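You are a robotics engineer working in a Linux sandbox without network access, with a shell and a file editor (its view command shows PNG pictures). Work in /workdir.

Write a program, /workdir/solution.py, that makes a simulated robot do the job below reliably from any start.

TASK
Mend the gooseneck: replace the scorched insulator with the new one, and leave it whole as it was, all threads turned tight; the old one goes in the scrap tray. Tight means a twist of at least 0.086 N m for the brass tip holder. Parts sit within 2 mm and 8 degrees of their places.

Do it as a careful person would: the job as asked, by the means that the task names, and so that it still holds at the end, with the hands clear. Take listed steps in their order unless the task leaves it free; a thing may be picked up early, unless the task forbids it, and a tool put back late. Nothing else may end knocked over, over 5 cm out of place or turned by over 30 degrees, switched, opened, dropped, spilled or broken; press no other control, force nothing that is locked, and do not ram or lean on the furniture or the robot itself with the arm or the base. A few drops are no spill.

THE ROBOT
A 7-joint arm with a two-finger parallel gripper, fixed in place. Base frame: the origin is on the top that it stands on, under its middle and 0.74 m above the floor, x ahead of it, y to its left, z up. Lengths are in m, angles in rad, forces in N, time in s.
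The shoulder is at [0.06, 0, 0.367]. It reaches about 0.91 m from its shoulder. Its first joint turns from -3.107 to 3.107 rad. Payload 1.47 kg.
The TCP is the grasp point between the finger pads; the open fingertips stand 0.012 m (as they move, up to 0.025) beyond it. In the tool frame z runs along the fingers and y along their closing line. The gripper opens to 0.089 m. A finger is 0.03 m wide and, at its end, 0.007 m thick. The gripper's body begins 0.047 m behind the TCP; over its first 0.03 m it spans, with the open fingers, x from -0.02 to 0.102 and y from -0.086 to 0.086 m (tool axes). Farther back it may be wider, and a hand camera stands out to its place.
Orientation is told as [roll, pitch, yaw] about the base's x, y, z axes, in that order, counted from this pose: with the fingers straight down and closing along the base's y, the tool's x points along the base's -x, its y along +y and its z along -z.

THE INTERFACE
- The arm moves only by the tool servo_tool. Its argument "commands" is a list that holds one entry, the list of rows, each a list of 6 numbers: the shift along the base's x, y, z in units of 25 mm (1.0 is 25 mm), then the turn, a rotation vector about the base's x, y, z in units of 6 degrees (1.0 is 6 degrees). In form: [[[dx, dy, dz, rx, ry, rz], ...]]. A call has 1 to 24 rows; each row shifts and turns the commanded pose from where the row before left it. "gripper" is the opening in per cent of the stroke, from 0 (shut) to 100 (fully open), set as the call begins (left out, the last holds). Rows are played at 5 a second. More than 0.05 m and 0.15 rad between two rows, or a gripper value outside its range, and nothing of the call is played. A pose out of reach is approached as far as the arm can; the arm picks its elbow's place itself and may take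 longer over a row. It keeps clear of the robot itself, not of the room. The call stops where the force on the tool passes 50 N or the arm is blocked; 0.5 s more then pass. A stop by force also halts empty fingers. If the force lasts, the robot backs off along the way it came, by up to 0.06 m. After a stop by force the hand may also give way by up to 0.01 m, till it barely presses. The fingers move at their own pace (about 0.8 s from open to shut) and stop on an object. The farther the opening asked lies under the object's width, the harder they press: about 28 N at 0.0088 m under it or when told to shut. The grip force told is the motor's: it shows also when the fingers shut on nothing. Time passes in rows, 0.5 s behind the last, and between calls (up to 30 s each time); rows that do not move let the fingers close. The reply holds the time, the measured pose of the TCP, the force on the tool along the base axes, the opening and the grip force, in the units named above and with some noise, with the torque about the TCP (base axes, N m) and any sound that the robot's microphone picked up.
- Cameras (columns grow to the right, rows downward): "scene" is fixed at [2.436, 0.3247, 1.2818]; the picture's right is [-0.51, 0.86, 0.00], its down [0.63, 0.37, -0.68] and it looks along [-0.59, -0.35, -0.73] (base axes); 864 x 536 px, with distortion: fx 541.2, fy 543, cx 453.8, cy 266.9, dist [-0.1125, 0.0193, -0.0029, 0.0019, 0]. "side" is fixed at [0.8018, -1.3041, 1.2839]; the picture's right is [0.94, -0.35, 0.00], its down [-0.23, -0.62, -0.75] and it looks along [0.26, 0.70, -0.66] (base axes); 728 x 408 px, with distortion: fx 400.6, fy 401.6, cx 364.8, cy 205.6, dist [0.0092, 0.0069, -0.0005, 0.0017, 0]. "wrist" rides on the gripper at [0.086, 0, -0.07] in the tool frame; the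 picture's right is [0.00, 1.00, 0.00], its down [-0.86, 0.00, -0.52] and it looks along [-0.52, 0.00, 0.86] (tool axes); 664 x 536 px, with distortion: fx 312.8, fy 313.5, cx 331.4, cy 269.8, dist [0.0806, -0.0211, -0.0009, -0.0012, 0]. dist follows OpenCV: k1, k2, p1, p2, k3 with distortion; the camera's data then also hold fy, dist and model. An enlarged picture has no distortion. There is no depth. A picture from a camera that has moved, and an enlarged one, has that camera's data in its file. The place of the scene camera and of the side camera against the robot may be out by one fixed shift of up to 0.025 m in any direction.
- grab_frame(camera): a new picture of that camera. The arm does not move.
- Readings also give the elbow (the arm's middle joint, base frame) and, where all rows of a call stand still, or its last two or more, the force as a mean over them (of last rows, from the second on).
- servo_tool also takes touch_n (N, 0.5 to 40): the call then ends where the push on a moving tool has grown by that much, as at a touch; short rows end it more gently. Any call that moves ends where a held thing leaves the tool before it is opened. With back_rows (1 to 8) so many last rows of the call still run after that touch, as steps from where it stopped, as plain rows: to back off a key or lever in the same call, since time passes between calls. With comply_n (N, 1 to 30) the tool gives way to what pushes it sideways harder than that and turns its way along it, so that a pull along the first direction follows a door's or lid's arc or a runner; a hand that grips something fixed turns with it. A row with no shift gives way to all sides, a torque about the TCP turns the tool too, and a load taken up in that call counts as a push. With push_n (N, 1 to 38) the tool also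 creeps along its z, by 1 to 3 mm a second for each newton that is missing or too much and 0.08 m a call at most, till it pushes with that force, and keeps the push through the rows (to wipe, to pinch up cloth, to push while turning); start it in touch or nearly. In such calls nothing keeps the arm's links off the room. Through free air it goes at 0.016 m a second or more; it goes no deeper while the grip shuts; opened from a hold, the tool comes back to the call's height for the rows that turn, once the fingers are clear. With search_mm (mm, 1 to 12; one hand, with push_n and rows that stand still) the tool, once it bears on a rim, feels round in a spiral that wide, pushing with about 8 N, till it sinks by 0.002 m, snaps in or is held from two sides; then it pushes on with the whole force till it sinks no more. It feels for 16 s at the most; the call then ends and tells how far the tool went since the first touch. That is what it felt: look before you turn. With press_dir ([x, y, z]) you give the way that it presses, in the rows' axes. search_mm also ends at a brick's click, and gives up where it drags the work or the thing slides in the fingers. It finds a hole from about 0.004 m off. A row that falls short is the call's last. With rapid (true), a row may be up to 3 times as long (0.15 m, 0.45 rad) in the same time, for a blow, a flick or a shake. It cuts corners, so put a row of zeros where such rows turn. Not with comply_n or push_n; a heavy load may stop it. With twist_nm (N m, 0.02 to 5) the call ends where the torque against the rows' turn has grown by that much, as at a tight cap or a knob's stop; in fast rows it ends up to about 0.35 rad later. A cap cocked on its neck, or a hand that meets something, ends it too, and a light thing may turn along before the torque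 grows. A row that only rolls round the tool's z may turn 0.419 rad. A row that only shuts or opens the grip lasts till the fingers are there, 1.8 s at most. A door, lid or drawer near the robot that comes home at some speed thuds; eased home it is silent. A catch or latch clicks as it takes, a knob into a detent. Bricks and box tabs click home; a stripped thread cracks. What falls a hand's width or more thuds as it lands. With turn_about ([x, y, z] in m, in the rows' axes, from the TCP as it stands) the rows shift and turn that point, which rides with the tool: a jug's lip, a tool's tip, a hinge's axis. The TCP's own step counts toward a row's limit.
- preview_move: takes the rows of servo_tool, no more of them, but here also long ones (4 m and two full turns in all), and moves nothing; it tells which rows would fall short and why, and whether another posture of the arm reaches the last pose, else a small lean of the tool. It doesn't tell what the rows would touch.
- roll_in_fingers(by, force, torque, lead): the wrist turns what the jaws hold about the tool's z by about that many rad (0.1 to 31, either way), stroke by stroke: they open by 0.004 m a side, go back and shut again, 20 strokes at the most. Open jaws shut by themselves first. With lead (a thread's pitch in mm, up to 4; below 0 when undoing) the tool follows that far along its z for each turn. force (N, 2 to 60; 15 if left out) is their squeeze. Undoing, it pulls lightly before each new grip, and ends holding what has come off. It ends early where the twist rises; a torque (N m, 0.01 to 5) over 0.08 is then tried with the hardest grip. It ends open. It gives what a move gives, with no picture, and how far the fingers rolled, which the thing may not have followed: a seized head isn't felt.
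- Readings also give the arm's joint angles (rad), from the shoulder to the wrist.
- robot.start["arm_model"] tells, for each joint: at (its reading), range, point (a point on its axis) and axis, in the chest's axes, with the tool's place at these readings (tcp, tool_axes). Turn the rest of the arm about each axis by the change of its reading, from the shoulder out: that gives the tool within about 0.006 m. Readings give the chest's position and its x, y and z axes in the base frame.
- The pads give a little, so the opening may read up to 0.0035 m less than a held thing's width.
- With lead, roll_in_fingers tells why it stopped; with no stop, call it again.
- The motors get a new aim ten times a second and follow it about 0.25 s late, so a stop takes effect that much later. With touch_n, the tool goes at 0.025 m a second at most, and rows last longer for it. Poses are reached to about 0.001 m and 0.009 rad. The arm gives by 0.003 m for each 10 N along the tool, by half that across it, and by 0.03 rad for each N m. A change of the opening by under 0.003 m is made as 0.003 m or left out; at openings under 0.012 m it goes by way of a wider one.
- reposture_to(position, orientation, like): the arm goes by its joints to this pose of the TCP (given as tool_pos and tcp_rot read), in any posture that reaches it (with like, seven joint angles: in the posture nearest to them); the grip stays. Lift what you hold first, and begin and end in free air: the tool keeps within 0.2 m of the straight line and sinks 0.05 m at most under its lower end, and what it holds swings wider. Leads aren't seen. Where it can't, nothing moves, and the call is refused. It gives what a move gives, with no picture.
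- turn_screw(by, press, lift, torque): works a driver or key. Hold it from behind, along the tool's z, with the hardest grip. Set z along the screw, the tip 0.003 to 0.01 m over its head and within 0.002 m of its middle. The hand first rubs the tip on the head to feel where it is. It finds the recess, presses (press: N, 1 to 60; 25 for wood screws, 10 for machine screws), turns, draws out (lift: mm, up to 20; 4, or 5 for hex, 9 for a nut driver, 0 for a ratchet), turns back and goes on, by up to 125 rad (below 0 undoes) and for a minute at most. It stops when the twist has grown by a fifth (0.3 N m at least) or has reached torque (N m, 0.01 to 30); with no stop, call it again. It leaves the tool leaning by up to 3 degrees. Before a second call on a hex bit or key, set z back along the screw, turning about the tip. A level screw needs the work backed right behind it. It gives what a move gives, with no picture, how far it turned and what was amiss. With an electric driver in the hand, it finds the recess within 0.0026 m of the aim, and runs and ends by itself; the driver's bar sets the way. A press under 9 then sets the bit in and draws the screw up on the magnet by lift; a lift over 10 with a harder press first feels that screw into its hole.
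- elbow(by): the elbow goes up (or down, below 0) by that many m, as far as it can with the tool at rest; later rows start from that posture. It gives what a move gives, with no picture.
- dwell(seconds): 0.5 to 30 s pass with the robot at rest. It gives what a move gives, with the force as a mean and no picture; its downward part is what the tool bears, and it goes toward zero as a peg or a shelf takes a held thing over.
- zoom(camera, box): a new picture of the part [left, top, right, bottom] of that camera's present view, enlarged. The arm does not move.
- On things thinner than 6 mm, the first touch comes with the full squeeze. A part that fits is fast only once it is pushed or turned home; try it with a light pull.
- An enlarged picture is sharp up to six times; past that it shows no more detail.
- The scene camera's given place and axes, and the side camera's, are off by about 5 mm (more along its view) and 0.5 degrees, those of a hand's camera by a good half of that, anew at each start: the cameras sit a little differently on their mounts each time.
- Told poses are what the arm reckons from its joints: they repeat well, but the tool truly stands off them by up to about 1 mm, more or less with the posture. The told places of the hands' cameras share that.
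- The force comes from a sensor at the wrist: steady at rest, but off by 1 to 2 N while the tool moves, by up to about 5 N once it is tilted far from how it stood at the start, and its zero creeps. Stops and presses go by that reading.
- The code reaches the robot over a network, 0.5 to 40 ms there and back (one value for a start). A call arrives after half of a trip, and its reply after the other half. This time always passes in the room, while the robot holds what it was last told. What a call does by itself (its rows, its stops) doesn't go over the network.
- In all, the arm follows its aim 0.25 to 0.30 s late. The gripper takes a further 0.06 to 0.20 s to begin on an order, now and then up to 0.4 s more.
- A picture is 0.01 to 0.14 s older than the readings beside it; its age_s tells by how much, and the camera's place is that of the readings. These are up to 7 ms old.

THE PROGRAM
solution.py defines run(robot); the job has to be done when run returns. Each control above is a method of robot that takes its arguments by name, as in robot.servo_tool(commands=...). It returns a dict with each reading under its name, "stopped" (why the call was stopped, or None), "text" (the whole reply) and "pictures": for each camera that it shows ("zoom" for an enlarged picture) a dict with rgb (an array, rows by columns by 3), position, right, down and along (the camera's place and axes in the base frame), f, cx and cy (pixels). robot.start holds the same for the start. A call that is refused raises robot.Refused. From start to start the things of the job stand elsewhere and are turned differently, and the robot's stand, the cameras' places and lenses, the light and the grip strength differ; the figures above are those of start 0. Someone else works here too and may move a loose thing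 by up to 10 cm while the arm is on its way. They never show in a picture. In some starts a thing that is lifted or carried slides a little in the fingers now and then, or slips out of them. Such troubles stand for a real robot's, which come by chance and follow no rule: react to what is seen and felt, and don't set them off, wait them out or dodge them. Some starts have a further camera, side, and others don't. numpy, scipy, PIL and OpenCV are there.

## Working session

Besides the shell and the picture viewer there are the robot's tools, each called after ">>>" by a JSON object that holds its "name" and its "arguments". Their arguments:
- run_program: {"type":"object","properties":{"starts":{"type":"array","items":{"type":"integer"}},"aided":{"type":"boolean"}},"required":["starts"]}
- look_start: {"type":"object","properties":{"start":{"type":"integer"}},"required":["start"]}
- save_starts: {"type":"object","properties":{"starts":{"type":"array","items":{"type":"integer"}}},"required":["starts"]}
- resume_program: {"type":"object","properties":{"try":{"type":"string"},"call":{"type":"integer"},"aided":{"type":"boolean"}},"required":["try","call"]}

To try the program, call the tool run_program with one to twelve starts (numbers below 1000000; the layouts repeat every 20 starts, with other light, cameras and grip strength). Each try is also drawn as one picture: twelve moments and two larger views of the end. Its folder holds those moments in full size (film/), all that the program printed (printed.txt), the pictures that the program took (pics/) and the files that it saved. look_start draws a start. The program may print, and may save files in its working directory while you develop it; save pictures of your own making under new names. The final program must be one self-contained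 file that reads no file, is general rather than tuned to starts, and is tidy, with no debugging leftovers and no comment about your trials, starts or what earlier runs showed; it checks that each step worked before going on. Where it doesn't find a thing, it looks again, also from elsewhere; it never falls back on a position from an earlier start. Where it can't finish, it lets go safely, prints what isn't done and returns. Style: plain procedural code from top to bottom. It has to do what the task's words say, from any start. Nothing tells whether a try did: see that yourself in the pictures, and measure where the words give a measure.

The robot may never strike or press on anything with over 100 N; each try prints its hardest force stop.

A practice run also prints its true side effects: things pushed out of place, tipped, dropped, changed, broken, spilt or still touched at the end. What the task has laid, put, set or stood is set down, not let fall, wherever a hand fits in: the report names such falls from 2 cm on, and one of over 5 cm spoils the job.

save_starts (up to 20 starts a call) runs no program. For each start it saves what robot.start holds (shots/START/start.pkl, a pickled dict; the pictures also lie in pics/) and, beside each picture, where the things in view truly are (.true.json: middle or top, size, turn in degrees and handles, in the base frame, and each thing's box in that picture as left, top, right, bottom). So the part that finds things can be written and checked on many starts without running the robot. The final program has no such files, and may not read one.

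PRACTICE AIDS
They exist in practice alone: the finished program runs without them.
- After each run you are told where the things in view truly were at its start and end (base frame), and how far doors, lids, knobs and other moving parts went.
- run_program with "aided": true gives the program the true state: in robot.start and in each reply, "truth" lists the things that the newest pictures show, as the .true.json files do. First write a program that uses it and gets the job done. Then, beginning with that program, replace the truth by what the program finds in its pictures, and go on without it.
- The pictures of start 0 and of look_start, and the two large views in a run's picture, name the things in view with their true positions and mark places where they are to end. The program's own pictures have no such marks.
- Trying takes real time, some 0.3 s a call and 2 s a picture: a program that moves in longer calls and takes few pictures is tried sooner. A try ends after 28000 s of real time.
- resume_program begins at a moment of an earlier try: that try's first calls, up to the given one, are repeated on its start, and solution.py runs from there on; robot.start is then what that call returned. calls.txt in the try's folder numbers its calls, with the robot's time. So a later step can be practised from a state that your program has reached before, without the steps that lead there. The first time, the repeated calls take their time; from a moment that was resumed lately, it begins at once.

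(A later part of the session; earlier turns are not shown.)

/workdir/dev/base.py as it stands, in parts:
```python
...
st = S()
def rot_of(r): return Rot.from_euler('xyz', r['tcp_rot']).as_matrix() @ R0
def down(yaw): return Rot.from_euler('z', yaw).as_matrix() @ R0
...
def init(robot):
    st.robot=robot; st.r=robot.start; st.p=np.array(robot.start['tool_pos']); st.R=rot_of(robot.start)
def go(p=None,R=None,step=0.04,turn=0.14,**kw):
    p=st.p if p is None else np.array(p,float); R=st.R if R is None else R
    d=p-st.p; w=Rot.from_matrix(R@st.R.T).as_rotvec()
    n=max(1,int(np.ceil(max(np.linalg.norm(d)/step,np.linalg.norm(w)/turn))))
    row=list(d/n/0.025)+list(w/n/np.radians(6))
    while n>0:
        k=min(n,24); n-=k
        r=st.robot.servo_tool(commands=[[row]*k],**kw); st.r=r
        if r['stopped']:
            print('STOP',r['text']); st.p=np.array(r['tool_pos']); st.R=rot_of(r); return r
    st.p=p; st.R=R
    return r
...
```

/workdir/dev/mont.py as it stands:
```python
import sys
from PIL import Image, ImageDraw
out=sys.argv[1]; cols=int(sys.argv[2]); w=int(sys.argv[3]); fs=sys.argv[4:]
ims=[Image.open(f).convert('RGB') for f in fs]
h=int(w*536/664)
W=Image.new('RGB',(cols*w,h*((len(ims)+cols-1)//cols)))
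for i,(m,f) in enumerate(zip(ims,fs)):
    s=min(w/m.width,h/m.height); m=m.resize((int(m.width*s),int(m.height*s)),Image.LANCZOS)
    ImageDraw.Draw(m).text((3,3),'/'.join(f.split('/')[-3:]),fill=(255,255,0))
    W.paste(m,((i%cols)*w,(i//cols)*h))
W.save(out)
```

```bash
cd /workdir; P=runs/003_start1/pics; ls $P; python3 dev/mont.py pics/m.png 3 660 $(ls $P/*_wrist.png | tail -n +2 | head -1) $(ls $P/*zoom.png)
```

```text
000_scene.json
000_scene.png
000_side.json
000_side.png
000_wrist.json
000_wrist.png
002_wrist.json
002_wrist.png
003_zoom.json
003_zoom.png
004_zoom.json
004_zoom.png
005_zoom.json
005_zoom.png
006_zoom.json
006_zoom.png
007_zoom.json
007_zoom.png
008_zoom.json
008_zoom.png
012_wrist.json
012_wrist.png
013_zoom.json
013_zoom.png
014_zoom.json
014_zoom.png
```

View /workdir/pics/m.png

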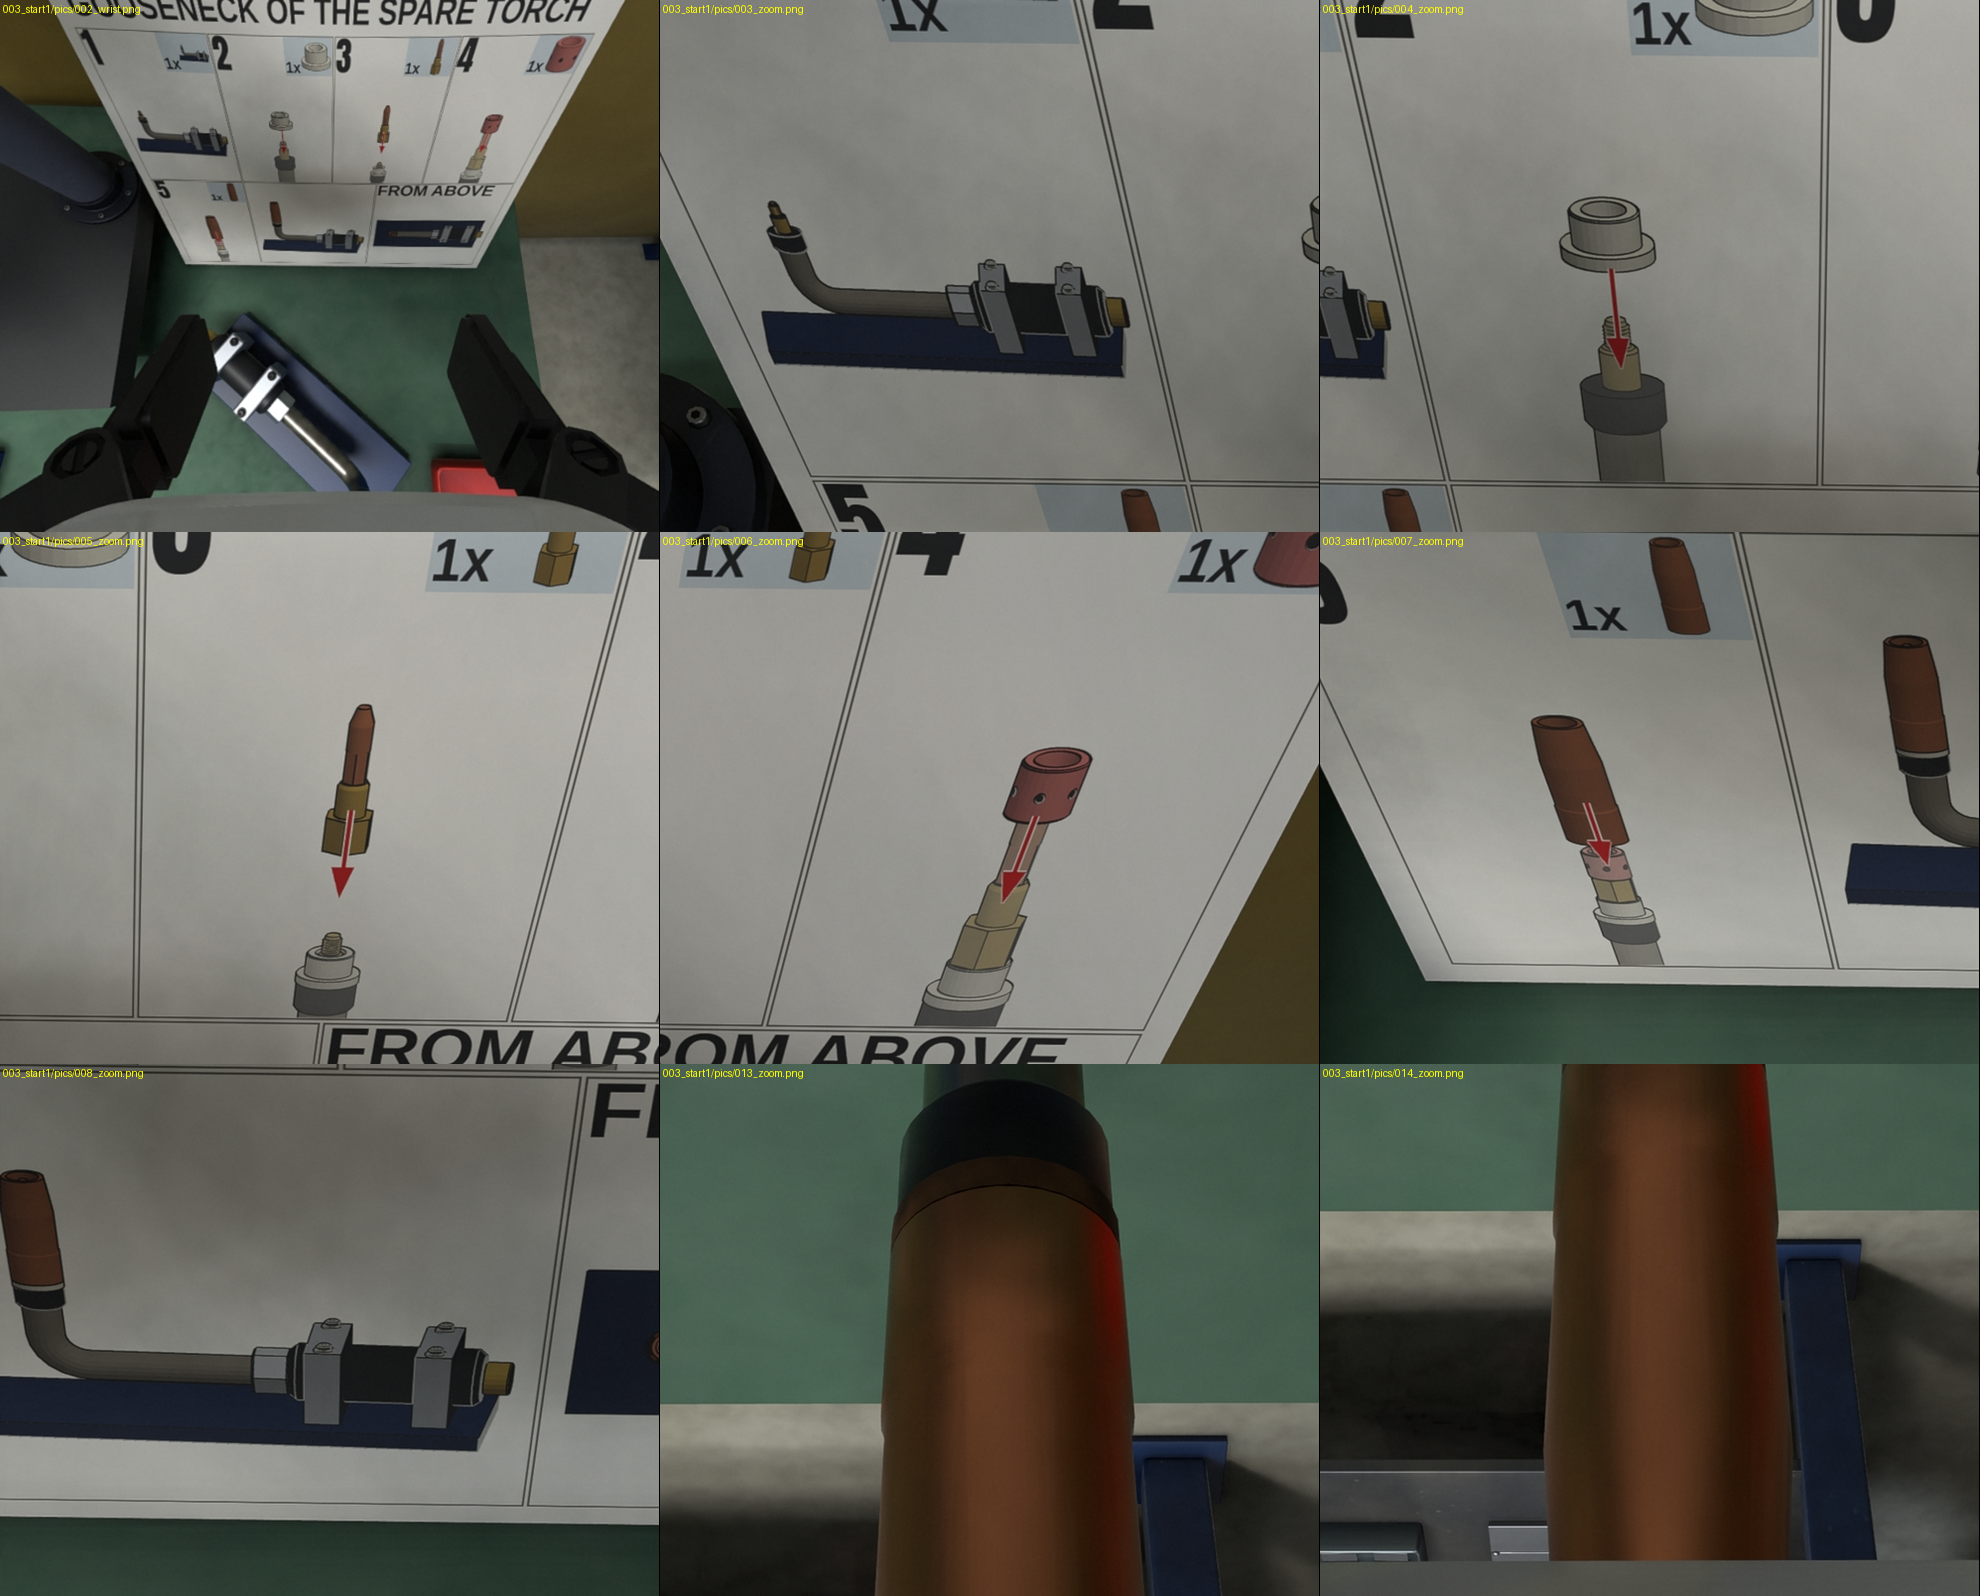

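```bash
cd /workdir; cat >> dev/base.py <<'EOF'
def P(tag,r=None):
    r=r or st.r
    extra=[l for l in r['text'].split('\n') if not l.split(':')[0] in ('t','tool_pos','tcp_rot','ft_force','ft_torque','finger_gap','gripper_force','joint angles','elbow','chest position','chest axes',"joints allow a turn about the tool's z of",'truth')]
    print(tag,'t',r.get('t'),'p',r.get('tool_pos'),'r',r.get('tcp_rot'),'F',r.get('ft_force'),'T',r.get('ft_torque'),'gap',r.get('finger_gap'),'gf',r.get('gripper_force'),extra)
def pct(gap): return float(np.clip(gap/0.0888*100,0,100))
def grip(gap,n=1):
    st.r=st.robot.servo_tool(commands=[[[0]*6]*n],gripper=pct(gap)); return st.r
def still(n=3,**kw):
    st.r=st.robot.servo_tool(commands=[[[0]*6]*n],**kw); return st.r
def sync(r=None):
    r=r or st.r; st.r=r; st.p=np.array(r['tool_pos']); st.R=rot_of(r)
def campose():
    p=np.array(st.r['tool_pos']); R=rot_of(st.r)
    return p+R@np.array([0.086,0,-0.07]), R@np.array([0,1,0.]), R@np.array([-0.8555,0,-0.5178]), R@np.array([-0.5178,0,0.8555])
def zoom(Q,half):
    c,ri,do,al=campose()
    d=np.array(Q)-c; z=d@al
    u=331.4+312.8*(d@ri)/z; v=269.8+312.8*(d@do)/z
    h=half*312.8/z
    box=[int(max(0,u-h*1.24)),int(max(0,v-h)),int(min(664,u+h*1.24)),int(min(536,v+h))]
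    r=st.robot.zoom(camera='wrist',box=box); st.z=r
    return r['pictures']['zoom']
def T(r=None):
    r=r or st.z
    for t in r.get('truth',[]):
        if 'centre' in t and 'size' in t and t['size'][0]<0.07: print('    TRUTH',t['name'],t['centre'],t['size'],t['yaw'],t['tilt'],t['foot_top_z'])
EOF
cat dev/base.py > solution.py; cat >> solution.py <<'EOF'
def run(robot):
    init(robot)
    N=np.array([0.23,0.47,0])
    Y=np.pi/2+0.6
    r=go([0.33,0.42,0.25],R=down(Y)); P('over')
    for g in (0.0888,0.06,0.04,0.03,0.02,0.01,0.0):
        grip(g); P('grip')
        go([0.33,0.42,0.035]); 
        r=go([0.33,0.42,0.005],step=0.002,touch_n=3); P('touch %f'%g)
        still(); P('  still')
        go([0.33,0.42,0.04]); P('  up')
    go([0.33,0.42,0.25],gripper=pct(0.05))
    go(N+[0,0,0.25]); P('above')
    go(N+[0,0,0.148],step=0.02); still(); P('at')
    zoom(N+[0,0,0.135],0.04); T()
    grip(0.0); P('grip'); still(); P('still')
    zoom(N+[0,0,0.135],0.04); T()
    for i in range(8):
        go(st.p+[0,0,0.002],step=0.002); P('pull')
    zoom(N+[0,0,0.135],0.04); T()
EOF
```

```text
(no output)
```

>>> {"name": "run_program", "arguments": {"starts": [1], "aided": true}}

```text
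start 1: the program ran to its end; ended at 72 s after 53 calls; force stops 0; side effects: none; picture: runs/004_start1/film.png
truly, at the start (base frame, m): new insulator middle [0.273, 0.331, 0.007], turned -73.0 degrees; brass tip holder middle [0.23, 0.47, 0.142], turned -130.0 degrees; copper gas shroud middle [0.23, 0.47, 0.138], turned -130.0 degrees; scorched insulator middle [0.23, 0.47, 0.107], turned -130.0 degrees; scrap tray top [0.27, 0.63, 0.004], turned 90.0 degrees; leaflet middle [-0.126, 0.442, 0.133], turned 89.0 degrees; torch gooseneck middle [0.166, 0.393, 0.061], turned -130.0 degrees
truly, at the end (base frame, m): new insulator middle [0.273, 0.331, 0.007], turned -73.0 degrees; brass tip holder middle [0.23, 0.47, 0.142], turned -130.0 degrees; copper gas shroud middle [0.23, 0.47, 0.138], turned -130.0 degrees; scorched insulator middle [0.23, 0.47, 0.107], turned -130.0 degrees; scrap tray top [0.27, 0.63, 0.004], turned 90.0 degrees; torch gooseneck middle [0.166, 0.393, 0.061], turned -130.0 degrees; scrap tray middle [0.27, 0.63, 0.015], turned 90.0 degrees; leaflet middle [-0.126, 0.442, 0.133], turned 89.0 degrees
] F [0.2, -0.2, 0.3] T [0.04, 0.02, 0.01] gap 0.0496 gf 0.0 ['mean force: [0.15, -0.21, 0.22]']
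    TRUTH new insulator [0.273, 0.331, 0.007] [0.027, 0.026, 0.014] -73.0 0 [0.0, 0.014]
    TRUTH brass tip holder [0.23, 0.47, 0.142] [0.017, 0.02, 0.056] -130.0 0 [0.114, 0.17]
    TRUTH copper gas shroud [0.23, 0.47, 0.138] [0.027, 0.027, 0.068] -130.0 0 [0.104, 0.172]
    TRUTH scorched insulator [0.23, 0.47, 0.107] [0.027, 0.026, 0.014] -130.0 0 [0.1, 0.114]
grip t 63.2 p [0.2019, 0.4494, 0.2522] r [-0.005, -0.005, 1.829] F [0.2, -0.2, 0.2] T [0.04, 0.03, 0.0] gap 0.0 gf 22.7 ['mean force: [0.17, -0.21, 0.22]']
still t 64.4 p [0.2019, 0.4494, 0.2522] r [-0.005, -0.005, 1.829] F [0.2, -0.3, 0.3] T [0.04, 0.01, 0.01] gap 0.0 gf 23.0 ['mean force: [0.18, -0.22, 0.2]']
    TRUTH new insulator [0.273, 0.331, 0.007] [0.027, 0.026, 0.014] -73.0 0 [0.0, 0.014]
    TRUTH brass tip holder [0.23, 0.47, 0.142] [0.017, 0.02, 0.056] -130.0 0 [0.114, 0.17]
    TRUTH copper gas shroud [0.23, 0.47, 0.138] [0.027, 0.027, 0.068] -130.0 0 [0.104, 0.172]
    TRUTH scorched insulator [0.23, 0.47, 0.107] [0.027, 0.026, 0.014] -130.0 0 [0.1, 0.114]
pull t 65.4 p [0.2018, 0.4495, 0.2544] r [-0.005, -0.007, 1.829] F [0.1, -0.3, 0.0] T [0.05, 0.0, 0.0] gap 0.0 gf 23.0 []
pull t 66.3 p [0.2015, 0.4496, 0.2565] r [-0.005, -0.007, 1.829] F [0.3, -0.4, 0.1] T [0.07, 0.03, 0.0] gap 0.0 gf 23.2 []
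pull t 67.3 p [0.2017, 0.4494, 0.2587] r [-0.005, -0.007, 1.829] F [0.2, -0.4, 0.1] T [0.06, 0.02, 0.0] gap 0.0 gf 23.2 []
pull t 68.3 p [0.2026, 0.4491, 0.2605] r [-0.005, -0.007, 1.829] F [0.2, -0.4, 0.0] T [0.06, 0.0, 0.0] gap 0.0 gf 22.6 []
pull t 69.2 p [0.2025, 0.4493, 0.2626] r [-0.005, -0.007, 1.829] F [-0.1, -0.2, 0.0] T [0.03, -0.03, 0.0] gap 0.0 gf 22.8 []
pull t 70.2 p [0.2021, 0.4493, 0.2647] r [-0.007, -0.007, 1.831] F [-0.1, -0.4, 0.2] T [0.06, -0.03, 0.0] gap 0.0 gf 22.3 []
pull t 71.1 p [0.2018, 0.4492, 0.2667] r [-0.005, -0.007, 1.829] F [0.0, -0.5, 0.0] T [0.07, -0.01, 0.01] gap 0.0 gf 22.7 []
pull t 72.1 p [0.2016, 0.4494, 0.2685] r [-0.005, -0.007, 1.829] F [0.0, -0.6, 0.1] T [0.09, -0.01, 0.01] gap 0.0 gf 22.7 []
    TRUTH new insulator [0.273, 0.331, 0.007] [0.027, 0.026, 0.014] -73.0 0 [0.0, 0.014]
    TRUTH brass tip holder [0.23, 0.47, 0.142] [0.017, 0.02, 0.056] -130.0 0 [0.114, 0.17]
    TRUTH copper gas shroud [0.23, 0.47, 0.138] [0.027, 0.027, 0.068] -130.0 0 [0.104, 0.172]
    TRUTH scorched insulator [0.23, 0.47, 0.107] [0.027, 0.026, 0.014] -130.0 0 [0.1, 0.114]
```

```bash
cd /workdir; grep -v TRUTH runs/004_start1/printed.txt | cut -c1-260 | head -150
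```

```text
over t 4.6 p [0.2921, 0.4119, 0.2684] r [0.0, 0.0, 1.85] F [-0.1, -0.1, 0.2] T [0.02, -0.02, 0.0] gap 0.0888 gf 0.1 ['out of reach, approached as far as the arm can: row 14 (row 14: joint 1, 7 at its end (1 is at the shoulder); short by 0.007 m and 0.052 rad)'
grip t 5.4 p [0.292, 0.4118, 0.2692] r [-0.002, 0.002, 1.848] F [0.1, 0.0, 0.2] T [0.01, 0.01, 0.01] gap 0.0888 gf 0.0 ['mean force: [0.02, -0.02, 0.15]']
touch 0.088800 t 9.9 p [0.2923, 0.4103, 0.1972] r [-0.002, 0.004, 1.84] F [0.0, -0.2, -0.2] T [0.02, 0.0, 0.01] gap 0.0888 gf 0.1 []
  still t 11.1 p [0.2925, 0.4103, 0.1973] r [-0.002, 0.004, 1.84] F [0.0, 0.0, 0.0] T [0.01, 0.0, 0.01] gap 0.0888 gf 0.0 ['mean force: [0.03, -0.08, -0.02]']
  up t 11.8 p [0.2927, 0.4104, 0.233] r [-0.002, 0.004, 1.84] F [0.1, -0.2, 0.0] T [0.02, 0.01, 0.0] gap 0.0888 gf 0.1 []
grip t 13.0 p [0.2924, 0.4104, 0.233] r [-0.002, 0.004, 1.84] F [0.1, -0.2, 0.1] T [0.02, 0.01, 0.0] gap 0.06 gf 0.0 ['mean force: [0.14, -0.12, 0.05]']
touch 0.060000 t 17.3 p [0.2924, 0.4103, 0.197] r [-0.002, 0.004, 1.84] F [0.0, 0.0, 0.0] T [0.0, -0.01, 0.01] gap 0.06 gf 0.0 []
  still t 18.5 p [0.2926, 0.4103, 0.1971] r [-0.002, 0.004, 1.84] F [-0.1, 0.0, 0.1] T [-0.01, -0.02, 0.0] gap 0.06 gf 0.0 ['mean force: [-0.02, 0.0, 0.13]']
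  up t 19.2 p [0.2926, 0.4101, 0.2329] r [0.002, 0.004, 1.839] F [0.2, -0.5, 0.1] T [0.07, 0.02, -0.01] gap 0.06 gf 0.1 []
grip t 20.4 p [0.2919, 0.4103, 0.2329] r [0.003, 0.005, 1.838] F [0.1, -0.3, 0.0] T [0.05, 0.01, 0.0] gap 0.04 gf 0.0 ['mean force: [0.11, -0.29, -0.03]']
touch 0.040000 t 24.7 p [0.2923, 0.4106, 0.1975] r [0.003, 0.005, 1.838] F [0.1, -0.2, 0.4] T [0.03, 0.0, 0.01] gap 0.04 gf 0.1 []
  still t 25.9 p [0.2923, 0.4106, 0.1977] r [0.003, 0.003, 1.838] F [0.2, -0.3, 0.4] T [0.04, 0.01, 0.02] gap 0.04 gf 0.1 ['mean force: [0.17, -0.21, 0.38]']
  up t 26.6 p [0.2928, 0.4105, 0.2335] r [0.002, 0.003, 1.838] F [0.3, -0.2, 0.5] T [0.03, 0.02, 0.0] gap 0.04 gf 0.0 []
grip t 28.0 p [0.2924, 0.4105, 0.2325] r [0.002, 0.003, 1.838] F [0.2, -0.2, 0.2] T [0.03, 0.01, 0.0] gap 0.03 gf 0.1 ['mean force: [0.16, -0.19, 0.2]']
touch 0.030000 t 32.3 p [0.2921, 0.4106, 0.198] r [0.003, 0.003, 1.838] F [0.1, -0.3, 0.2] T [0.05, 0.01, 0.01] gap 0.03 gf 0.1 []
  still t 33.5 p [0.2921, 0.4106, 0.1982] r [0.002, 0.003, 1.838] F [0.1, -0.3, 0.1] T [0.05, 0.0, 0.01] gap 0.03 gf 0.1 ['mean force: [0.14, -0.29, 0.13]']
  up t 34.2 p [0.2923, 0.4102, 0.2333] r [0.002, 0.003, 1.838] F [0.3, -0.3, 0.1] T [0.04, 0.04, 0.0] gap 0.03 gf 0.1 []
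grip t 35.4 p [0.2921, 0.4103, 0.2321] r [0.002, 0.003, 1.838] F [0.2, -0.3, 0.1] T [0.03, 0.03, 0.0] gap 0.0199 gf 0.1 ['mean force: [0.29, -0.25, 0.05]']
touch 0.020000 t 39.7 p [0.2929, 0.4104, 0.1977] r [0.002, 0.003, 1.838] F [0.1, -0.2, 0.1] T [0.03, 0.01, 0.01] gap 0.0199 gf 0.0 []
  still t 40.9 p [0.2928, 0.4104, 0.1977] r [0.002, 0.003, 1.838] F [0.1, -0.2, 0.2] T [0.02, 0.01, 0.01] gap 0.0199 gf 0.1 ['mean force: [0.13, -0.2, 0.17]']
  up t 41.6 p [0.2926, 0.4102, 0.2324] r [0.002, 0.003, 1.838] F [0.1, -0.3, 0.2] T [0.04, 0.0, 0.0] gap 0.0199 gf 0.0 []
grip t 42.6 p [0.2917, 0.4106, 0.2325] r [0.002, 0.003, 1.838] F [0.0, -0.3, 0.0] T [0.04, -0.01, 0.0] gap 0.01 gf 0.0 ['mean force: [0.05, -0.25, 0.07]']
touch 0.010000 t 46.9 p [0.2919, 0.4105, 0.1978] r [0.002, 0.003, 1.838] F [0.2, -0.2, 0.2] T [0.03, 0.02, 0.01] gap 0.01 gf 0.1 []
  still t 48.1 p [0.2921, 0.4104, 0.198] r [0.002, 0.003, 1.838] F [0.2, -0.1, 0.2] T [0.02, 0.02, 0.01] gap 0.01 gf 0.1 ['mean force: [0.24, -0.14, 0.2]']
  up t 48.8 p [0.2922, 0.4103, 0.2325] r [0.0, 0.003, 1.838] F [0.1, -0.2, 0.0] T [0.03, 0.02, 0.0] gap 0.01 gf 0.0 []
grip t 50.0 p [0.2924, 0.4104, 0.2327] r [0.0, 0.003, 1.838] F [0.1, -0.2, -0.1] T [0.03, 0.0, 0.0] gap 0.0 gf 22.5 ['mean force: [0.11, -0.12, -0.03]']
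touch 0.000000 t 54.3 p [0.2925, 0.4101, 0.1978] r [0.002, 0.003, 1.838] F [0.2, -0.3, 0.4] T [0.05, 0.02, 0.01] gap 0.0 gf 22.0 []
  still t 55.5 p [0.2925, 0.4101, 0.1978] r [0.0, 0.003, 1.838] F [0.3, -0.3, 0.2] T [0.05, 0.03, 0.0] gap 0.0 gf 22.4 ['mean force: [0.19, -0.36, 0.28]']
  up t 56.2 p [0.2925, 0.4101, 0.2327] r [0.0, 0.003, 1.838] F [0.1, -0.2, 0.0] T [0.03, 0.0, 0.0] gap 0.0 gf 22.7 []
above t 58.9 p [0.2018, 0.4512, 0.3375] r [-0.004, -0.002, 1.829] F [0.3, -0.4, 0.0] T [0.06, 0.04, 0.01] gap 0.0496 gf 0.0 ['out of reach, approached as far as the arm can: row 3 (row 3: joint 1, 7 at its end (1 is at the shoulder); short by 0.013 m and 0.0 r
at t 61.8 p [0.2019, 0.4494, 0.2523] r [-0.005, -0.007, 1.83] F [0.2, -0.2, 0.3] T [0.04, 0.02, 0.01] gap 0.0496 gf 0.0 ['mean force: [0.15, -0.21, 0.22]']
grip t 63.2 p [0.2019, 0.4494, 0.2522] r [-0.005, -0.005, 1.829] F [0.2, -0.2, 0.2] T [0.04, 0.03, 0.0] gap 0.0 gf 22.7 ['mean force: [0.17, -0.21, 0.22]']
still t 64.4 p [0.2019, 0.4494, 0.2522] r [-0.005, -0.005, 1.829] F [0.2, -0.3, 0.3] T [0.04, 0.01, 0.01] gap 0.0 gf 23.0 ['mean force: [0.18, -0.22, 0.2]']
pull t 65.4 p [0.2018, 0.4495, 0.2544] r [-0.005, -0.007, 1.829] F [0.1, -0.3, 0.0] T [0.05, 0.0, 0.0] gap 0.0 gf 23.0 []
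pull t 66.3 p [0.2015, 0.4496, 0.2565] r [-0.005, -0.007, 1.829] F [0.3, -0.4, 0.1] T [0.07, 0.03, 0.0] gap 0.0 gf 23.2 []
pull t 67.3 p [0.2017, 0.4494, 0.2587] r [-0.005, -0.007, 1.829] F [0.2, -0.4, 0.1] T [0.06, 0.02, 0.0] gap 0.0 gf 23.2 []
pull t 68.3 p [0.2026, 0.4491, 0.2605] r [-0.005, -0.007, 1.829] F [0.2, -0.4, 0.0] T [0.06, 0.0, 0.0] gap 0.0 gf 22.6 []
pull t 69.2 p [0.2025, 0.4493, 0.2626] r [-0.005, -0.007, 1.829] F [-0.1, -0.2, 0.0] T [0.03, -0.03, 0.0] gap 0.0 gf 22.8 []
pull t 70.2 p [0.2021, 0.4493, 0.2647] r [-0.007, -0.007, 1.831] F [-0.1, -0.4, 0.2] T [0.06, -0.03, 0.0] gap 0.0 gf 22.3 []
pull t 71.1 p [0.2018, 0.4492, 0.2667] r [-0.005, -0.007, 1.829] F [0.0, -0.5, 0.0] T [0.07, -0.01, 0.01] gap 0.0 gf 22.7 []
pull t 72.1 p [0.2016, 0.4494, 0.2685] r [-0.005, -0.007, 1.829] F [0.0, -0.6, 0.1] T [0.09, -0.01, 0.01] gap 0.0 gf 22.7 []
```

```bash
cd /workdir; python3 - <<'EOF'
s=open('dev/base.py').read()
s=s.replace("if r['stopped']:\n            print('STOP',r['text']);","if r['stopped'] or 'out of reach' in r['text']:\n            print('STOP',r['stopped']);")
open('dev/base.py','w').write(s)
EOF
cat dev/base.py > solution.py; cat >> solution.py <<'EOF'
def run(robot):
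    init(robot)
    N=np.array([0.23,0.47,0])
    Y=-np.pi/2
    r=go([0.33,0.42,0.25],R=down(Y)); P('over')
    for g in (0.0888,0.06,0.04,0.03,0.02,0.01,0.0):
        grip(g)
        go([0.33,0.42,0.035]); 
        r=go([0.33,0.42,0.005],step=0.002,touch_n=3); P('touch %f'%g)
        still(); P('  still')
        go([0.33,0.42,0.04])
    go([0.33,0.42,0.25],gripper=pct(0.05))
    go(N+[0,0,0.25]); P('above')
    go(N+[0,0,0.148],step=0.02); still(); P('at')
    zoom(N+[0,0,0.135],0.04); T()
    grip(0.0); P('grip'); still(); P('still')
    zoom(N+[0,0,0.135],0.04); T()
    for i in range(8):
        go(st.p+[0,0,0.002],step=0.002); P('pull')
    zoom(N+[0,0,0.135],0.04); T()
EOF
```

```text
(no output)
```

>>> {"name": "run_program", "arguments": {"starts": [1], "aided": true}}

```text
start 1: the program ran to its end; ended at 63 s after 53 calls; force stops 0; side effects: ts shroud is still touched; picture: runs/005_start1/film.png
truly, at the start (base frame, m): new insulator middle [0.273, 0.331, 0.007], turned -73.0 degrees; brass tip holder middle [0.23, 0.47, 0.142], turned -130.0 degrees; copper gas shroud middle [0.23, 0.47, 0.138], turned -130.0 degrees; scorched insulator middle [0.23, 0.47, 0.107], turned -130.0 degrees; scrap tray top [0.27, 0.63, 0.004], turned 90.0 degrees; leaflet middle [-0.126, 0.442, 0.133], turned 89.0 degrees; torch gooseneck middle [0.166, 0.393, 0.061], turned -130.0 degrees
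truly, at the end (base frame, m): new insulator middle [0.273, 0.331, 0.007], turned -73.0 degrees; copper gas shroud middle [0.23, 0.47, 0.154], turned -130.0 degrees; scorched insulator middle [0.23, 0.47, 0.107], turned -130.0 degrees; scrap tray top [0.27, 0.63, 0.004], turned 90.0 degrees; torch gooseneck middle [0.166, 0.393, 0.061], turned -130.0 degrees; scrap tray middle [0.27, 0.63, 0.015], turned 90.0 degrees; leaflet middle [-0.126, 0.442, 0.133], turned 89.0 degrees
01, 0.0] gap 0.0496 gf 0.1 ['mean force: [-0.12, -0.38, 0.1]']
    TRUTH new insulator [0.273, 0.331, 0.007] [0.027, 0.026, 0.014] -73.0 0 [0.0, 0.014]
    TRUTH brass tip holder [0.23, 0.47, 0.142] [0.017, 0.02, 0.056] -130.0 0 [0.114, 0.17]
    TRUTH copper gas shroud [0.23, 0.47, 0.138] [0.027, 0.027, 0.068] -130.0 0 [0.104, 0.172]
    TRUTH scorched insulator [0.23, 0.47, 0.107] [0.027, 0.026, 0.014] -130.0 0 [0.1, 0.114]
grip t 53.8 p [0.2299, 0.4697, 0.1482] r [0.002, 0.002, -1.571] F [1.7, 0.0, 0.3] T [0.04, -0.06, 0.01] gap 0.0264 gf 28.1 ['mean force: [0.71, -0.21, 0.17]']
still t 55.0 p [0.2299, 0.4697, 0.1482] r [0.002, 0.002, -1.571] F [1.9, 0.0, 0.3] T [0.05, -0.06, 0.0] gap 0.0264 gf 27.7 ['mean force: [1.77, -0.08, 0.33]']
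    TRUTH new insulator [0.273, 0.331, 0.007] [0.027, 0.026, 0.014] -73.0 0 [0.0, 0.014]
    TRUTH brass tip holder [0.23, 0.47, 0.142] [0.017, 0.02, 0.056] -130.0 0 [0.114, 0.17]
    TRUTH copper gas shroud [0.23, 0.47, 0.138] [0.027, 0.027, 0.068] -130.0 0 [0.104, 0.172]
    TRUTH scorched insulator [0.23, 0.47, 0.107] [0.027, 0.026, 0.014] -130.0 0 [0.1, 0.114]
pull t 56.0 p [0.2299, 0.4697, 0.1482] r [0.002, 0.002, -1.571] F [2.0, 1.9, -4.0] T [0.12, -0.09, -0.01] gap 0.0264 gf 27.9 []
pull t 56.9 p [0.2298, 0.4696, 0.1482] r [0.002, 0.002, -1.571] F [2.8, 4.1, -8.2] T [0.17, -0.11, 0.0] gap 0.0264 gf 28.3 []
pull t 58.0 p [0.2292, 0.4696, 0.1537] r [0.002, 0.0, -1.571] F [-0.1, -0.3, -1.0] T [0.04, -0.02, 0.0] gap 0.0264 gf 28.0 ['heard: pop']
pull t 59.0 p [0.2297, 0.4695, 0.1554] r [0.002, 0.0, -1.571] F [0.1, -0.4, -1.2] T [0.07, 0.0, 0.0] gap 0.0264 gf 27.9 []
pull t 60.1 p [0.2295, 0.4692, 0.158] r [0.002, 0.0, -1.571] F [-0.1, -0.1, -1.2] T [0.03, -0.02, 0.0] gap 0.0264 gf 28.0 []
pull t 61.0 p [0.2297, 0.4694, 0.1598] r [0.002, 0.0, -1.571] F [0.0, -0.2, -1.2] T [0.04, -0.02, 0.01] gap 0.0264 gf 27.7 []
pull t 62.0 p [0.2297, 0.4694, 0.1612] r [0.002, 0.0, -1.571] F [0.0, -0.3, -1.0] T [0.04, -0.01, 0.0] gap 0.0264 gf 28.0 []
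pull t 63.0 p [0.2296, 0.4693, 0.1638] r [0.002, 0.002, -1.571] F [-0.1, -0.3, -0.9] T [0.05, -0.03, 0.0] gap 0.0264 gf 27.9 []
    TRUTH new insulator [0.273, 0.331, 0.007] [0.027, 0.026, 0.014] -73.0 0 [0.0, 0.014]
    TRUTH brass tip holder [0.23, 0.47, 0.142] [0.017, 0.02, 0.056] -130.0 0 [0.114, 0.17]
    TRUTH copper gas shroud [0.23, 0.47, 0.154] [0.027, 0.027, 0.068] -130.0 0 [0.12, 0.188]
    TRUTH scorched insulator [0.23, 0.47, 0.107] [0.027, 0.026, 0.014] -130.0 0 [0.1, 0.114]
```

```bash
cd /workdir; D=$(ls -d runs/* | tail -1); cat $D/printed.txt | cut -c1-300 | head -40
```

```text
over t 3.0 p [0.3299, 0.4197, 0.2492] r [-0.005, 0.0, -1.574] F [0.2, 0.1, 0.1] T [0.0, 0.01, 0.0] gap 0.0888 gf 0.1 []
STOP stopped in row 13: the force on the tool changed by as much as was asked; the commanded pose now lies on the row's line, as far along as the tool got
touch 0.088800 t 8.6 p [0.33, 0.4198, 0.0126] r [-0.002, 0.0, -1.571] F [-0.3, -0.1, 0.9] T [0.0, -0.03, 0.0] gap 0.0888 gf 0.0 ["stopped in row 13: the force on the tool changed by as much as was asked; the commanded pose now lies on the row's line, as far along as the tool got"]
  still t 9.8 p [0.3301, 0.4199, 0.0127] r [-0.003, 0.0, -1.571] F [0.0, 0.0, 0.7] T [-0.02, 0.0, 0.01] gap 0.0888 gf 0.0 ['mean force: [-0.12, -0.02, 0.74]']
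STOP stopped in row 9: the force on the tool changed by as much as was asked; the commanded pose now lies on the row's line, as far along as the tool got
touch 0.060000 t 14.9 p [0.3299, 0.42, 0.0216] r [-0.002, 0.002, -1.571] F [0.0, -0.2, 0.7] T [0.02, -0.01, 0.0] gap 0.06 gf 0.1 ["stopped in row 9: the force on the tool changed by as much as was asked; the commanded pose now lies on the row's line, as far along as the tool got"]
  still t 16.1 p [0.3299, 0.42, 0.0216] r [-0.002, 0.002, -1.571] F [0.0, -0.1, 0.6] T [0.01, 0.0, 0.0] gap 0.06 gf 0.1 ['mean force: [0.01, -0.16, 0.64]']
STOP stopped in row 7: the force on the tool changed by as much as was asked; the commanded pose now lies on the row's line, as far along as the tool got
touch 0.040000 t 20.8 p [0.3296, 0.4204, 0.0246] r [-0.002, 0.002, -1.571] F [0.3, 0.0, 0.0] T [0.0, 0.03, 0.0] gap 0.04 gf 0.1 ["stopped in row 7: the force on the tool changed by as much as was asked; the commanded pose now lies on the row's line, as far along as the tool got"]
  still t 22.0 p [0.3296, 0.4204, 0.0246] r [-0.003, 0.002, -1.571] F [0.2, 0.0, 0.1] T [0.01, 0.02, 0.01] gap 0.04 gf 0.1 ['mean force: [0.24, 0.01, 0.17]']
STOP stopped in row 7: the force on the tool changed by as much as was asked; the commanded pose now lies on the row's line, as far along as the tool got
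touch 0.030000 t 26.7 p [0.33, 0.4198, 0.0252] r [-0.002, 0.002, -1.571] F [0.1, -0.2, 0.4] T [0.04, 0.01, 0.0] gap 0.03 gf 0.1 ["stopped in row 7: the force on the tool changed by as much as was asked; the commanded pose now lies on the row's line, as far along as the tool got"]
  still t 27.9 p [0.33, 0.4197, 0.0252] r [-0.003, 0.002, -1.571] F [0.0, -0.2, 0.4] T [0.03, 0.0, 0.0] gap 0.03 gf 0.1 ['mean force: [0.11, -0.22, 0.42]']
STOP stopped in row 7: the force on the tool changed by as much as was asked; the commanded pose now lies on the row's line, as far along as the tool got
touch 0.020000 t 32.5 p [0.3301, 0.4201, 0.0255] r [-0.002, 0.002, -1.571] F [0.1, -0.2, 0.1] T [0.03, 0.01, 0.0] gap 0.0199 gf 0.0 ["stopped in row 7: the force on the tool changed by as much as was asked; the commanded pose now lies on the row's line, as far along as the tool got"]
  still t 33.7 p [0.3301, 0.4201, 0.0255] r [-0.002, 0.002, -1.571] F [0.2, -0.1, 0.3] T [0.04, 0.0, 0.0] gap 0.0199 gf 0.1 ['mean force: [0.21, -0.09, 0.33]']
STOP stopped in row 7: the force on the tool changed by as much as was asked; the commanded pose now lies on the row's line, as far along as the tool got
touch 0.010000 t 38.1 p [0.33, 0.4202, 0.0256] r [-0.002, 0.002, -1.571] F [0.1, 0.0, 0.7] T [-0.03, 0.02, 0.01] gap 0.01 gf 0.1 ["stopped in row 7: the force on the tool changed by as much as was asked; the commanded pose now lies on the row's line, as far along as the tool got"]
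  still t 39.3 p [0.3299, 0.4201, 0.0256] r [-0.002, 0.002, -1.571] F [0.2, 0.1, 0.4] T [0.0, 0.02, 0.0] gap 0.01 gf 0.0 ['mean force: [0.25, 0.12, 0.5]']
STOP stopped in row 7: the force on the tool changed by as much as was asked; the commanded pose now lies on the row's line, as far along as the tool got
touch 0.000000 t 44.0 p [0.3304, 0.42, 0.0246] r [-0.002, 0.003, -1.571] F [0.1, -0.3, 0.2] T [0.04, 0.01, 0.01] gap 0.0 gf 23.0 ["stopped in row 7: the force on the tool changed by as much as was asked; the commanded pose now lies on the row's line, as far along as the tool got"]
  still t 45.1 p [0.33, 0.4191, 0.0246] r [-0.002, 0.003, -1.571] F [0.0, -0.3, 0.3] T [0.02, 0.01, 0.0] gap 0.0 gf 22.8 ['mean force: [0.16, -0.16, 0.34]']
above t 48.9 p [0.2291, 0.4695, 0.2502] r [0.004, 0.0, -1.572] F [0.0, -0.1, -0.1] T [0.03, 0.0, 0.02] gap 0.0496 gf 0.0 []
at t 51.9 p [0.2294, 0.4696, 0.1481] r [0.002, 0.0, -1.571] F [0.0, -0.3, 0.1] T [0.06, -0.01, 0.0] gap 0.0496 gf 0.1 ['mean force: [-0.12, -0.38, 0.1]']
    TRUTH new insulator [0.273, 0.331, 0.007] [0.027, 0.026, 0.014] -73.0 0 [0.0, 0.014]
    TRUTH brass tip holder [0.23, 0.47, 0.142] [0.017, 0.02, 0.056] -130.0 0 [0.114, 0.17]
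    TRUTH copper gas shroud [0.23, 0.47, 0.138] [0.027, 0.027, 0.068] -130.0 0 [0.104, 0.172]
    TRUTH scorched insulator [0.23, 0.47, 0.107] [0.027, 0.026, 0.014] -130.0 0 [0.1, 0.114]
grip t 53.8 p [0.2299, 0.4697, 0.1482] r [0.002, 0.002, -1.571] F [1.7, 0.0, 0.3] T [0.04, -0.06, 0.01] gap 0.0264 gf 28.1 ['mean force: [0.71, -0.21, 0.17]']
still t 55.0 p [0.2299, 0.4697, 0.1482] r [0.002, 0.002, -1.571] F [1.9, 0.0, 0.3] T [0.05, -0.06, 0.0] gap 0.0264 gf 27.7 ['mean force: [1.77, -0.08, 0.33]']
    TRUTH new insulator [0.273, 0.331, 0.007] [0.027, 0.026, 0.014] -73.0 0 [0.0, 0.014]
    TRUTH brass tip holder [0.23, 0.47, 0.142] [0.017, 0.02, 0.056] -130.0 0 [0.114, 0.17]
    TRUTH copper gas shroud [0.23, 0.47, 0.138] [0.027, 0.027, 0.068] -130.0 0 [0.104, 0.172]
    TRUTH scorched insulator [0.23, 0.47, 0.107] [0.027, 0.026, 0.014] -130.0 0 [0.1, 0.114]
pull t 56.0 p [0.2299, 0.4697, 0.1482] r [0.002, 0.002, -1.571] F [2.0, 1.9, -4.0] T [0.12, -0.09, -0.01] gap 0.0264 gf 27.9 []
pull t 56.9 p [0.2298, 0.4696, 0.1482] r [0.002, 0.002, -1.571] F [2.8, 4.1, -8.2] T [0.17, -0.11, 0.0] gap 0.0264 gf 28.3 []
pull t 58.0 p [0.2292, 0.4696, 0.1537] r [0.002, 0.0, -1.571] F [-0.1, -0.3, -1.0] T [0.04, -0.02, 0.0] gap 0.0264 gf 28.0 ['heard: pop']
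pull t 59.0 p [0.2297, 0.4695, 0.1554] r [0.002, 0.0, -1.571] F [0.1, -0.4, -1.2] T [0.07, 0.0, 0.0] gap 0.0264 gf 27.9 []
pull t 60.1 p [0.2295, 0.4692, 0.158] r [0.002, 0.0, -1.571] F [-0.1, -0.1, -1.2] T [0.03, -0.02, 0.0] gap 0.0264 gf 28.0 []
pull t 61.0 p [0.2297, 0.4694, 0.1598] r [0.002, 0.0, -1.571] F [0.0, -0.2, -1.2] T [0.04, -0.02, 0.01] gap 0.0264 gf 27.7 []
```

```bash
cd /workdir; python3 - <<'EOF'
s=open('dev/base.py').read()
s=s.replace("print('STOP',r['stopped']); ","")
s=s.replace("'gf',r.get('gripper_force'),extra)","'gf',r.get('gripper_force'),[e[:150] for e in extra])")
s+='''
def fine(p=None,tol=0.00015,n=5):
    p=st.p.copy() if p is None else np.array(p,float)
    for i in range(n):
        e=p-np.array(st.r['tool_pos'])
        if np.linalg.norm(e[:2])<tol and abs(e[2])<2*tol: break
        st.r=st.robot.servo_tool(commands=[[list(e/0.025)+[0,0,0]]])
        print('   fine',np.round(e*1000,1),'->',np.round((p-np.array(st.r['tool_pos']))*1000,1))
    st.p=p
'''
open('dev/base.py','w').write(s)
EOF
cat dev/base.py > solution.py; cat >> solution.py <<'EOF'
def run(robot):
    init(robot)
    N=np.array([0.23,0.47,0])
    Y=-np.pi/2
    go(N+[0,0,0.23],R=down(Y),step=0.01); P('up')
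    zoom(N+[0,0,0.22],0.04); T()
    A=N+[-0.12,0.10,0]
    go(A+[0,0,0.23],step=0.02); go(A+[0,0,0.052],step=0.03)
    go(A+[0,0,0.04],step=0.002,touch_n=2); P('down')
    grip(0.05); P('open')
    zoom(A+[0,0,0.03],0.04); T()
    go(A+[0,0,0.23])
    go(N+[0,0,0.23])
    zoom(N+[0,0,0.135],0.04); T()
    go(N+[0,0,0.16],step=0.02); fine()
    zoom(N+[0,0,0.135],0.04); T()
    zoom(N+[0,0,0.125],0.02); T()
    go(N+[0,0,0.157]); fine()
    grip(0.0); still(); P('grip')
    zoom(N+[0,0,0.135],0.04); T()
    for i in range(5):
        go(st.p+[0,0,0.002],step=0.002); P('pull')
    zoom(N+[0,0,0.135],0.04); T()
EOF
```

```text
(no output)
```

>>> {"name": "resume_program", "arguments": {"try": "005_start1", "call": 52, "aided": true}}

```text
start 1: the program ran to its end; ended at 93 s after 33 calls; force stops 0; side effects: ts diffuser is still touched; picture: runs/006_start1/film.png
truly, at the start (base frame, m): new insulator middle [0.273, 0.331, 0.007], turned -73.0 degrees; brass tip holder middle [0.23, 0.47, 0.142], turned -130.0 degrees; copper gas shroud middle [0.23, 0.47, 0.138], turned -130.0 degrees; scorched insulator middle [0.23, 0.47, 0.107], turned -130.0 degrees; scrap tray top [0.27, 0.63, 0.004], turned 90.0 degrees; leaflet middle [-0.126, 0.442, 0.133], turned 89.0 degrees; torch gooseneck middle [0.166, 0.393, 0.061], turned -130.0 degrees
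truly, at the end (base frame, m): new insulator middle [0.273, 0.331, 0.007], turned -73.0 degrees; gas diffuser middle [0.23, 0.47, 0.146], turned -129.0 degrees; brass tip holder middle [0.23, 0.47, 0.142], turned -130.0 degrees; copper gas shroud middle [0.11, 0.57, 0.034], turned -130.0 degrees; scorched insulator middle [0.23, 0.47, 0.107], turned -130.0 degrees; scrap tray top [0.27, 0.63, 0.004], turned 90.0 degrees; torch gooseneck middle [0.166, 0.393, 0.061], turned -130.0 degrees; scrap tray middle [0.27, 0.63, 0.015], turned 90.0 degrees; leaflet middle [-0.126, 0.442, 0.133], turned 89.0 degrees
 0.034] [0.027, 0.027, 0.068] -130.0 0 [0.0, 0.068]
    TRUTH scorched insulator [0.23, 0.47, 0.107] [0.027, 0.026, 0.014] -130.0 0 [0.1, 0.114]
    TRUTH new insulator [0.273, 0.331, 0.007] [0.027, 0.026, 0.014] -73.0 0 [0.0, 0.014]
    TRUTH gas diffuser [0.23, 0.47, 0.136] [0.019, 0.018, 0.016] -130.0 0 [0.128, 0.144]
    TRUTH brass tip holder [0.23, 0.47, 0.142] [0.017, 0.02, 0.056] -130.0 0 [0.114, 0.17]
    TRUTH copper gas shroud [0.11, 0.57, 0.034] [0.027, 0.027, 0.068] -130.0 0 [0.0, 0.068]
    TRUTH scorched insulator [0.23, 0.47, 0.107] [0.027, 0.026, 0.014] -130.0 0 [0.1, 0.114]
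   fine [0.8 0.  0.5] -> [-0.4  0.2  0.5]
   fine [-0.4  0.2  0.5] -> [-0.5  0.  -0.5]
   fine [-0.5  0.  -0.5] -> [ 0.7 -0.1 -0.6]
   fine [ 0.7 -0.1 -0.6] -> [-0.4  0.2  0.4]
   fine [-0.4  0.2  0.4] -> [-0.2  0.1  0.4]
grip t 87.8 p [0.2302, 0.4698, 0.1566] r [0.002, 0.0, -1.571] F [0.0, -0.3, 0.5] T [0.04, 0.0, 0.0] gap 0.0184 gf 27.6 ['mean force: [0.04, -0.22, 0.45]']
    TRUTH new insulator [0.273, 0.331, 0.007] [0.027, 0.026, 0.014] -73.0 0 [0.0, 0.014]
    TRUTH gas diffuser [0.23, 0.47, 0.136] [0.019, 0.018, 0.016] -129.0 0 [0.128, 0.144]
    TRUTH brass tip holder [0.23, 0.47, 0.142] [0.017, 0.02, 0.056] -130.0 0 [0.114, 0.17]
    TRUTH copper gas shroud [0.11, 0.57, 0.034] [0.027, 0.027, 0.068] -130.0 0 [0.0, 0.068]
    TRUTH scorched insulator [0.23, 0.47, 0.107] [0.027, 0.026, 0.014] -130.0 0 [0.1, 0.114]
pull t 88.8 p [0.2302, 0.4703, 0.1585] r [0.002, 0.0, -1.571] F [0.0, -0.2, 0.5] T [0.03, -0.01, 0.0] gap 0.0184 gf 27.6 []
pull t 89.7 p [0.2302, 0.4697, 0.1606] r [0.002, 0.0, -1.571] F [0.1, -0.3, 0.4] T [0.05, 0.01, 0.0] gap 0.0184 gf 27.9 []
pull t 90.7 p [0.23, 0.4698, 0.1626] r [0.002, 0.0, -1.571] F [0.0, -0.4, 0.2] T [0.07, -0.01, 0.0] gap 0.0184 gf 28.2 []
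pull t 91.7 p [0.2302, 0.4699, 0.165] r [0.002, 0.0, -1.571] F [0.0, -0.4, 0.2] T [0.06, -0.02, 0.0] gap 0.0184 gf 27.9 []
pull t 92.6 p [0.2303, 0.4697, 0.1668] r [0.002, 0.0, -1.571] F [0.1, -0.3, 0.2] T [0.04, 0.0, -0.01] gap 0.0184 gf 27.7 []
    TRUTH new insulator [0.273, 0.331, 0.007] [0.027, 0.026, 0.014] -73.0 0 [0.0, 0.014]
    TRUTH gas diffuser [0.23, 0.47, 0.146] [0.019, 0.018, 0.016] -129.0 0 [0.138, 0.155]
    TRUTH brass tip holder [0.23, 0.47, 0.142] [0.017, 0.02, 0.056] -130.0 0 [0.114, 0.17]
    TRUTH copper gas shroud [0.11, 0.57, 0.034] [0.027, 0.027, 0.068] -130.0 0 [0.0, 0.068]
    TRUTH scorched insulator [0.23, 0.47, 0.107] [0.027, 0.026, 0.014] -130.0 0 [0.1, 0.114]
```

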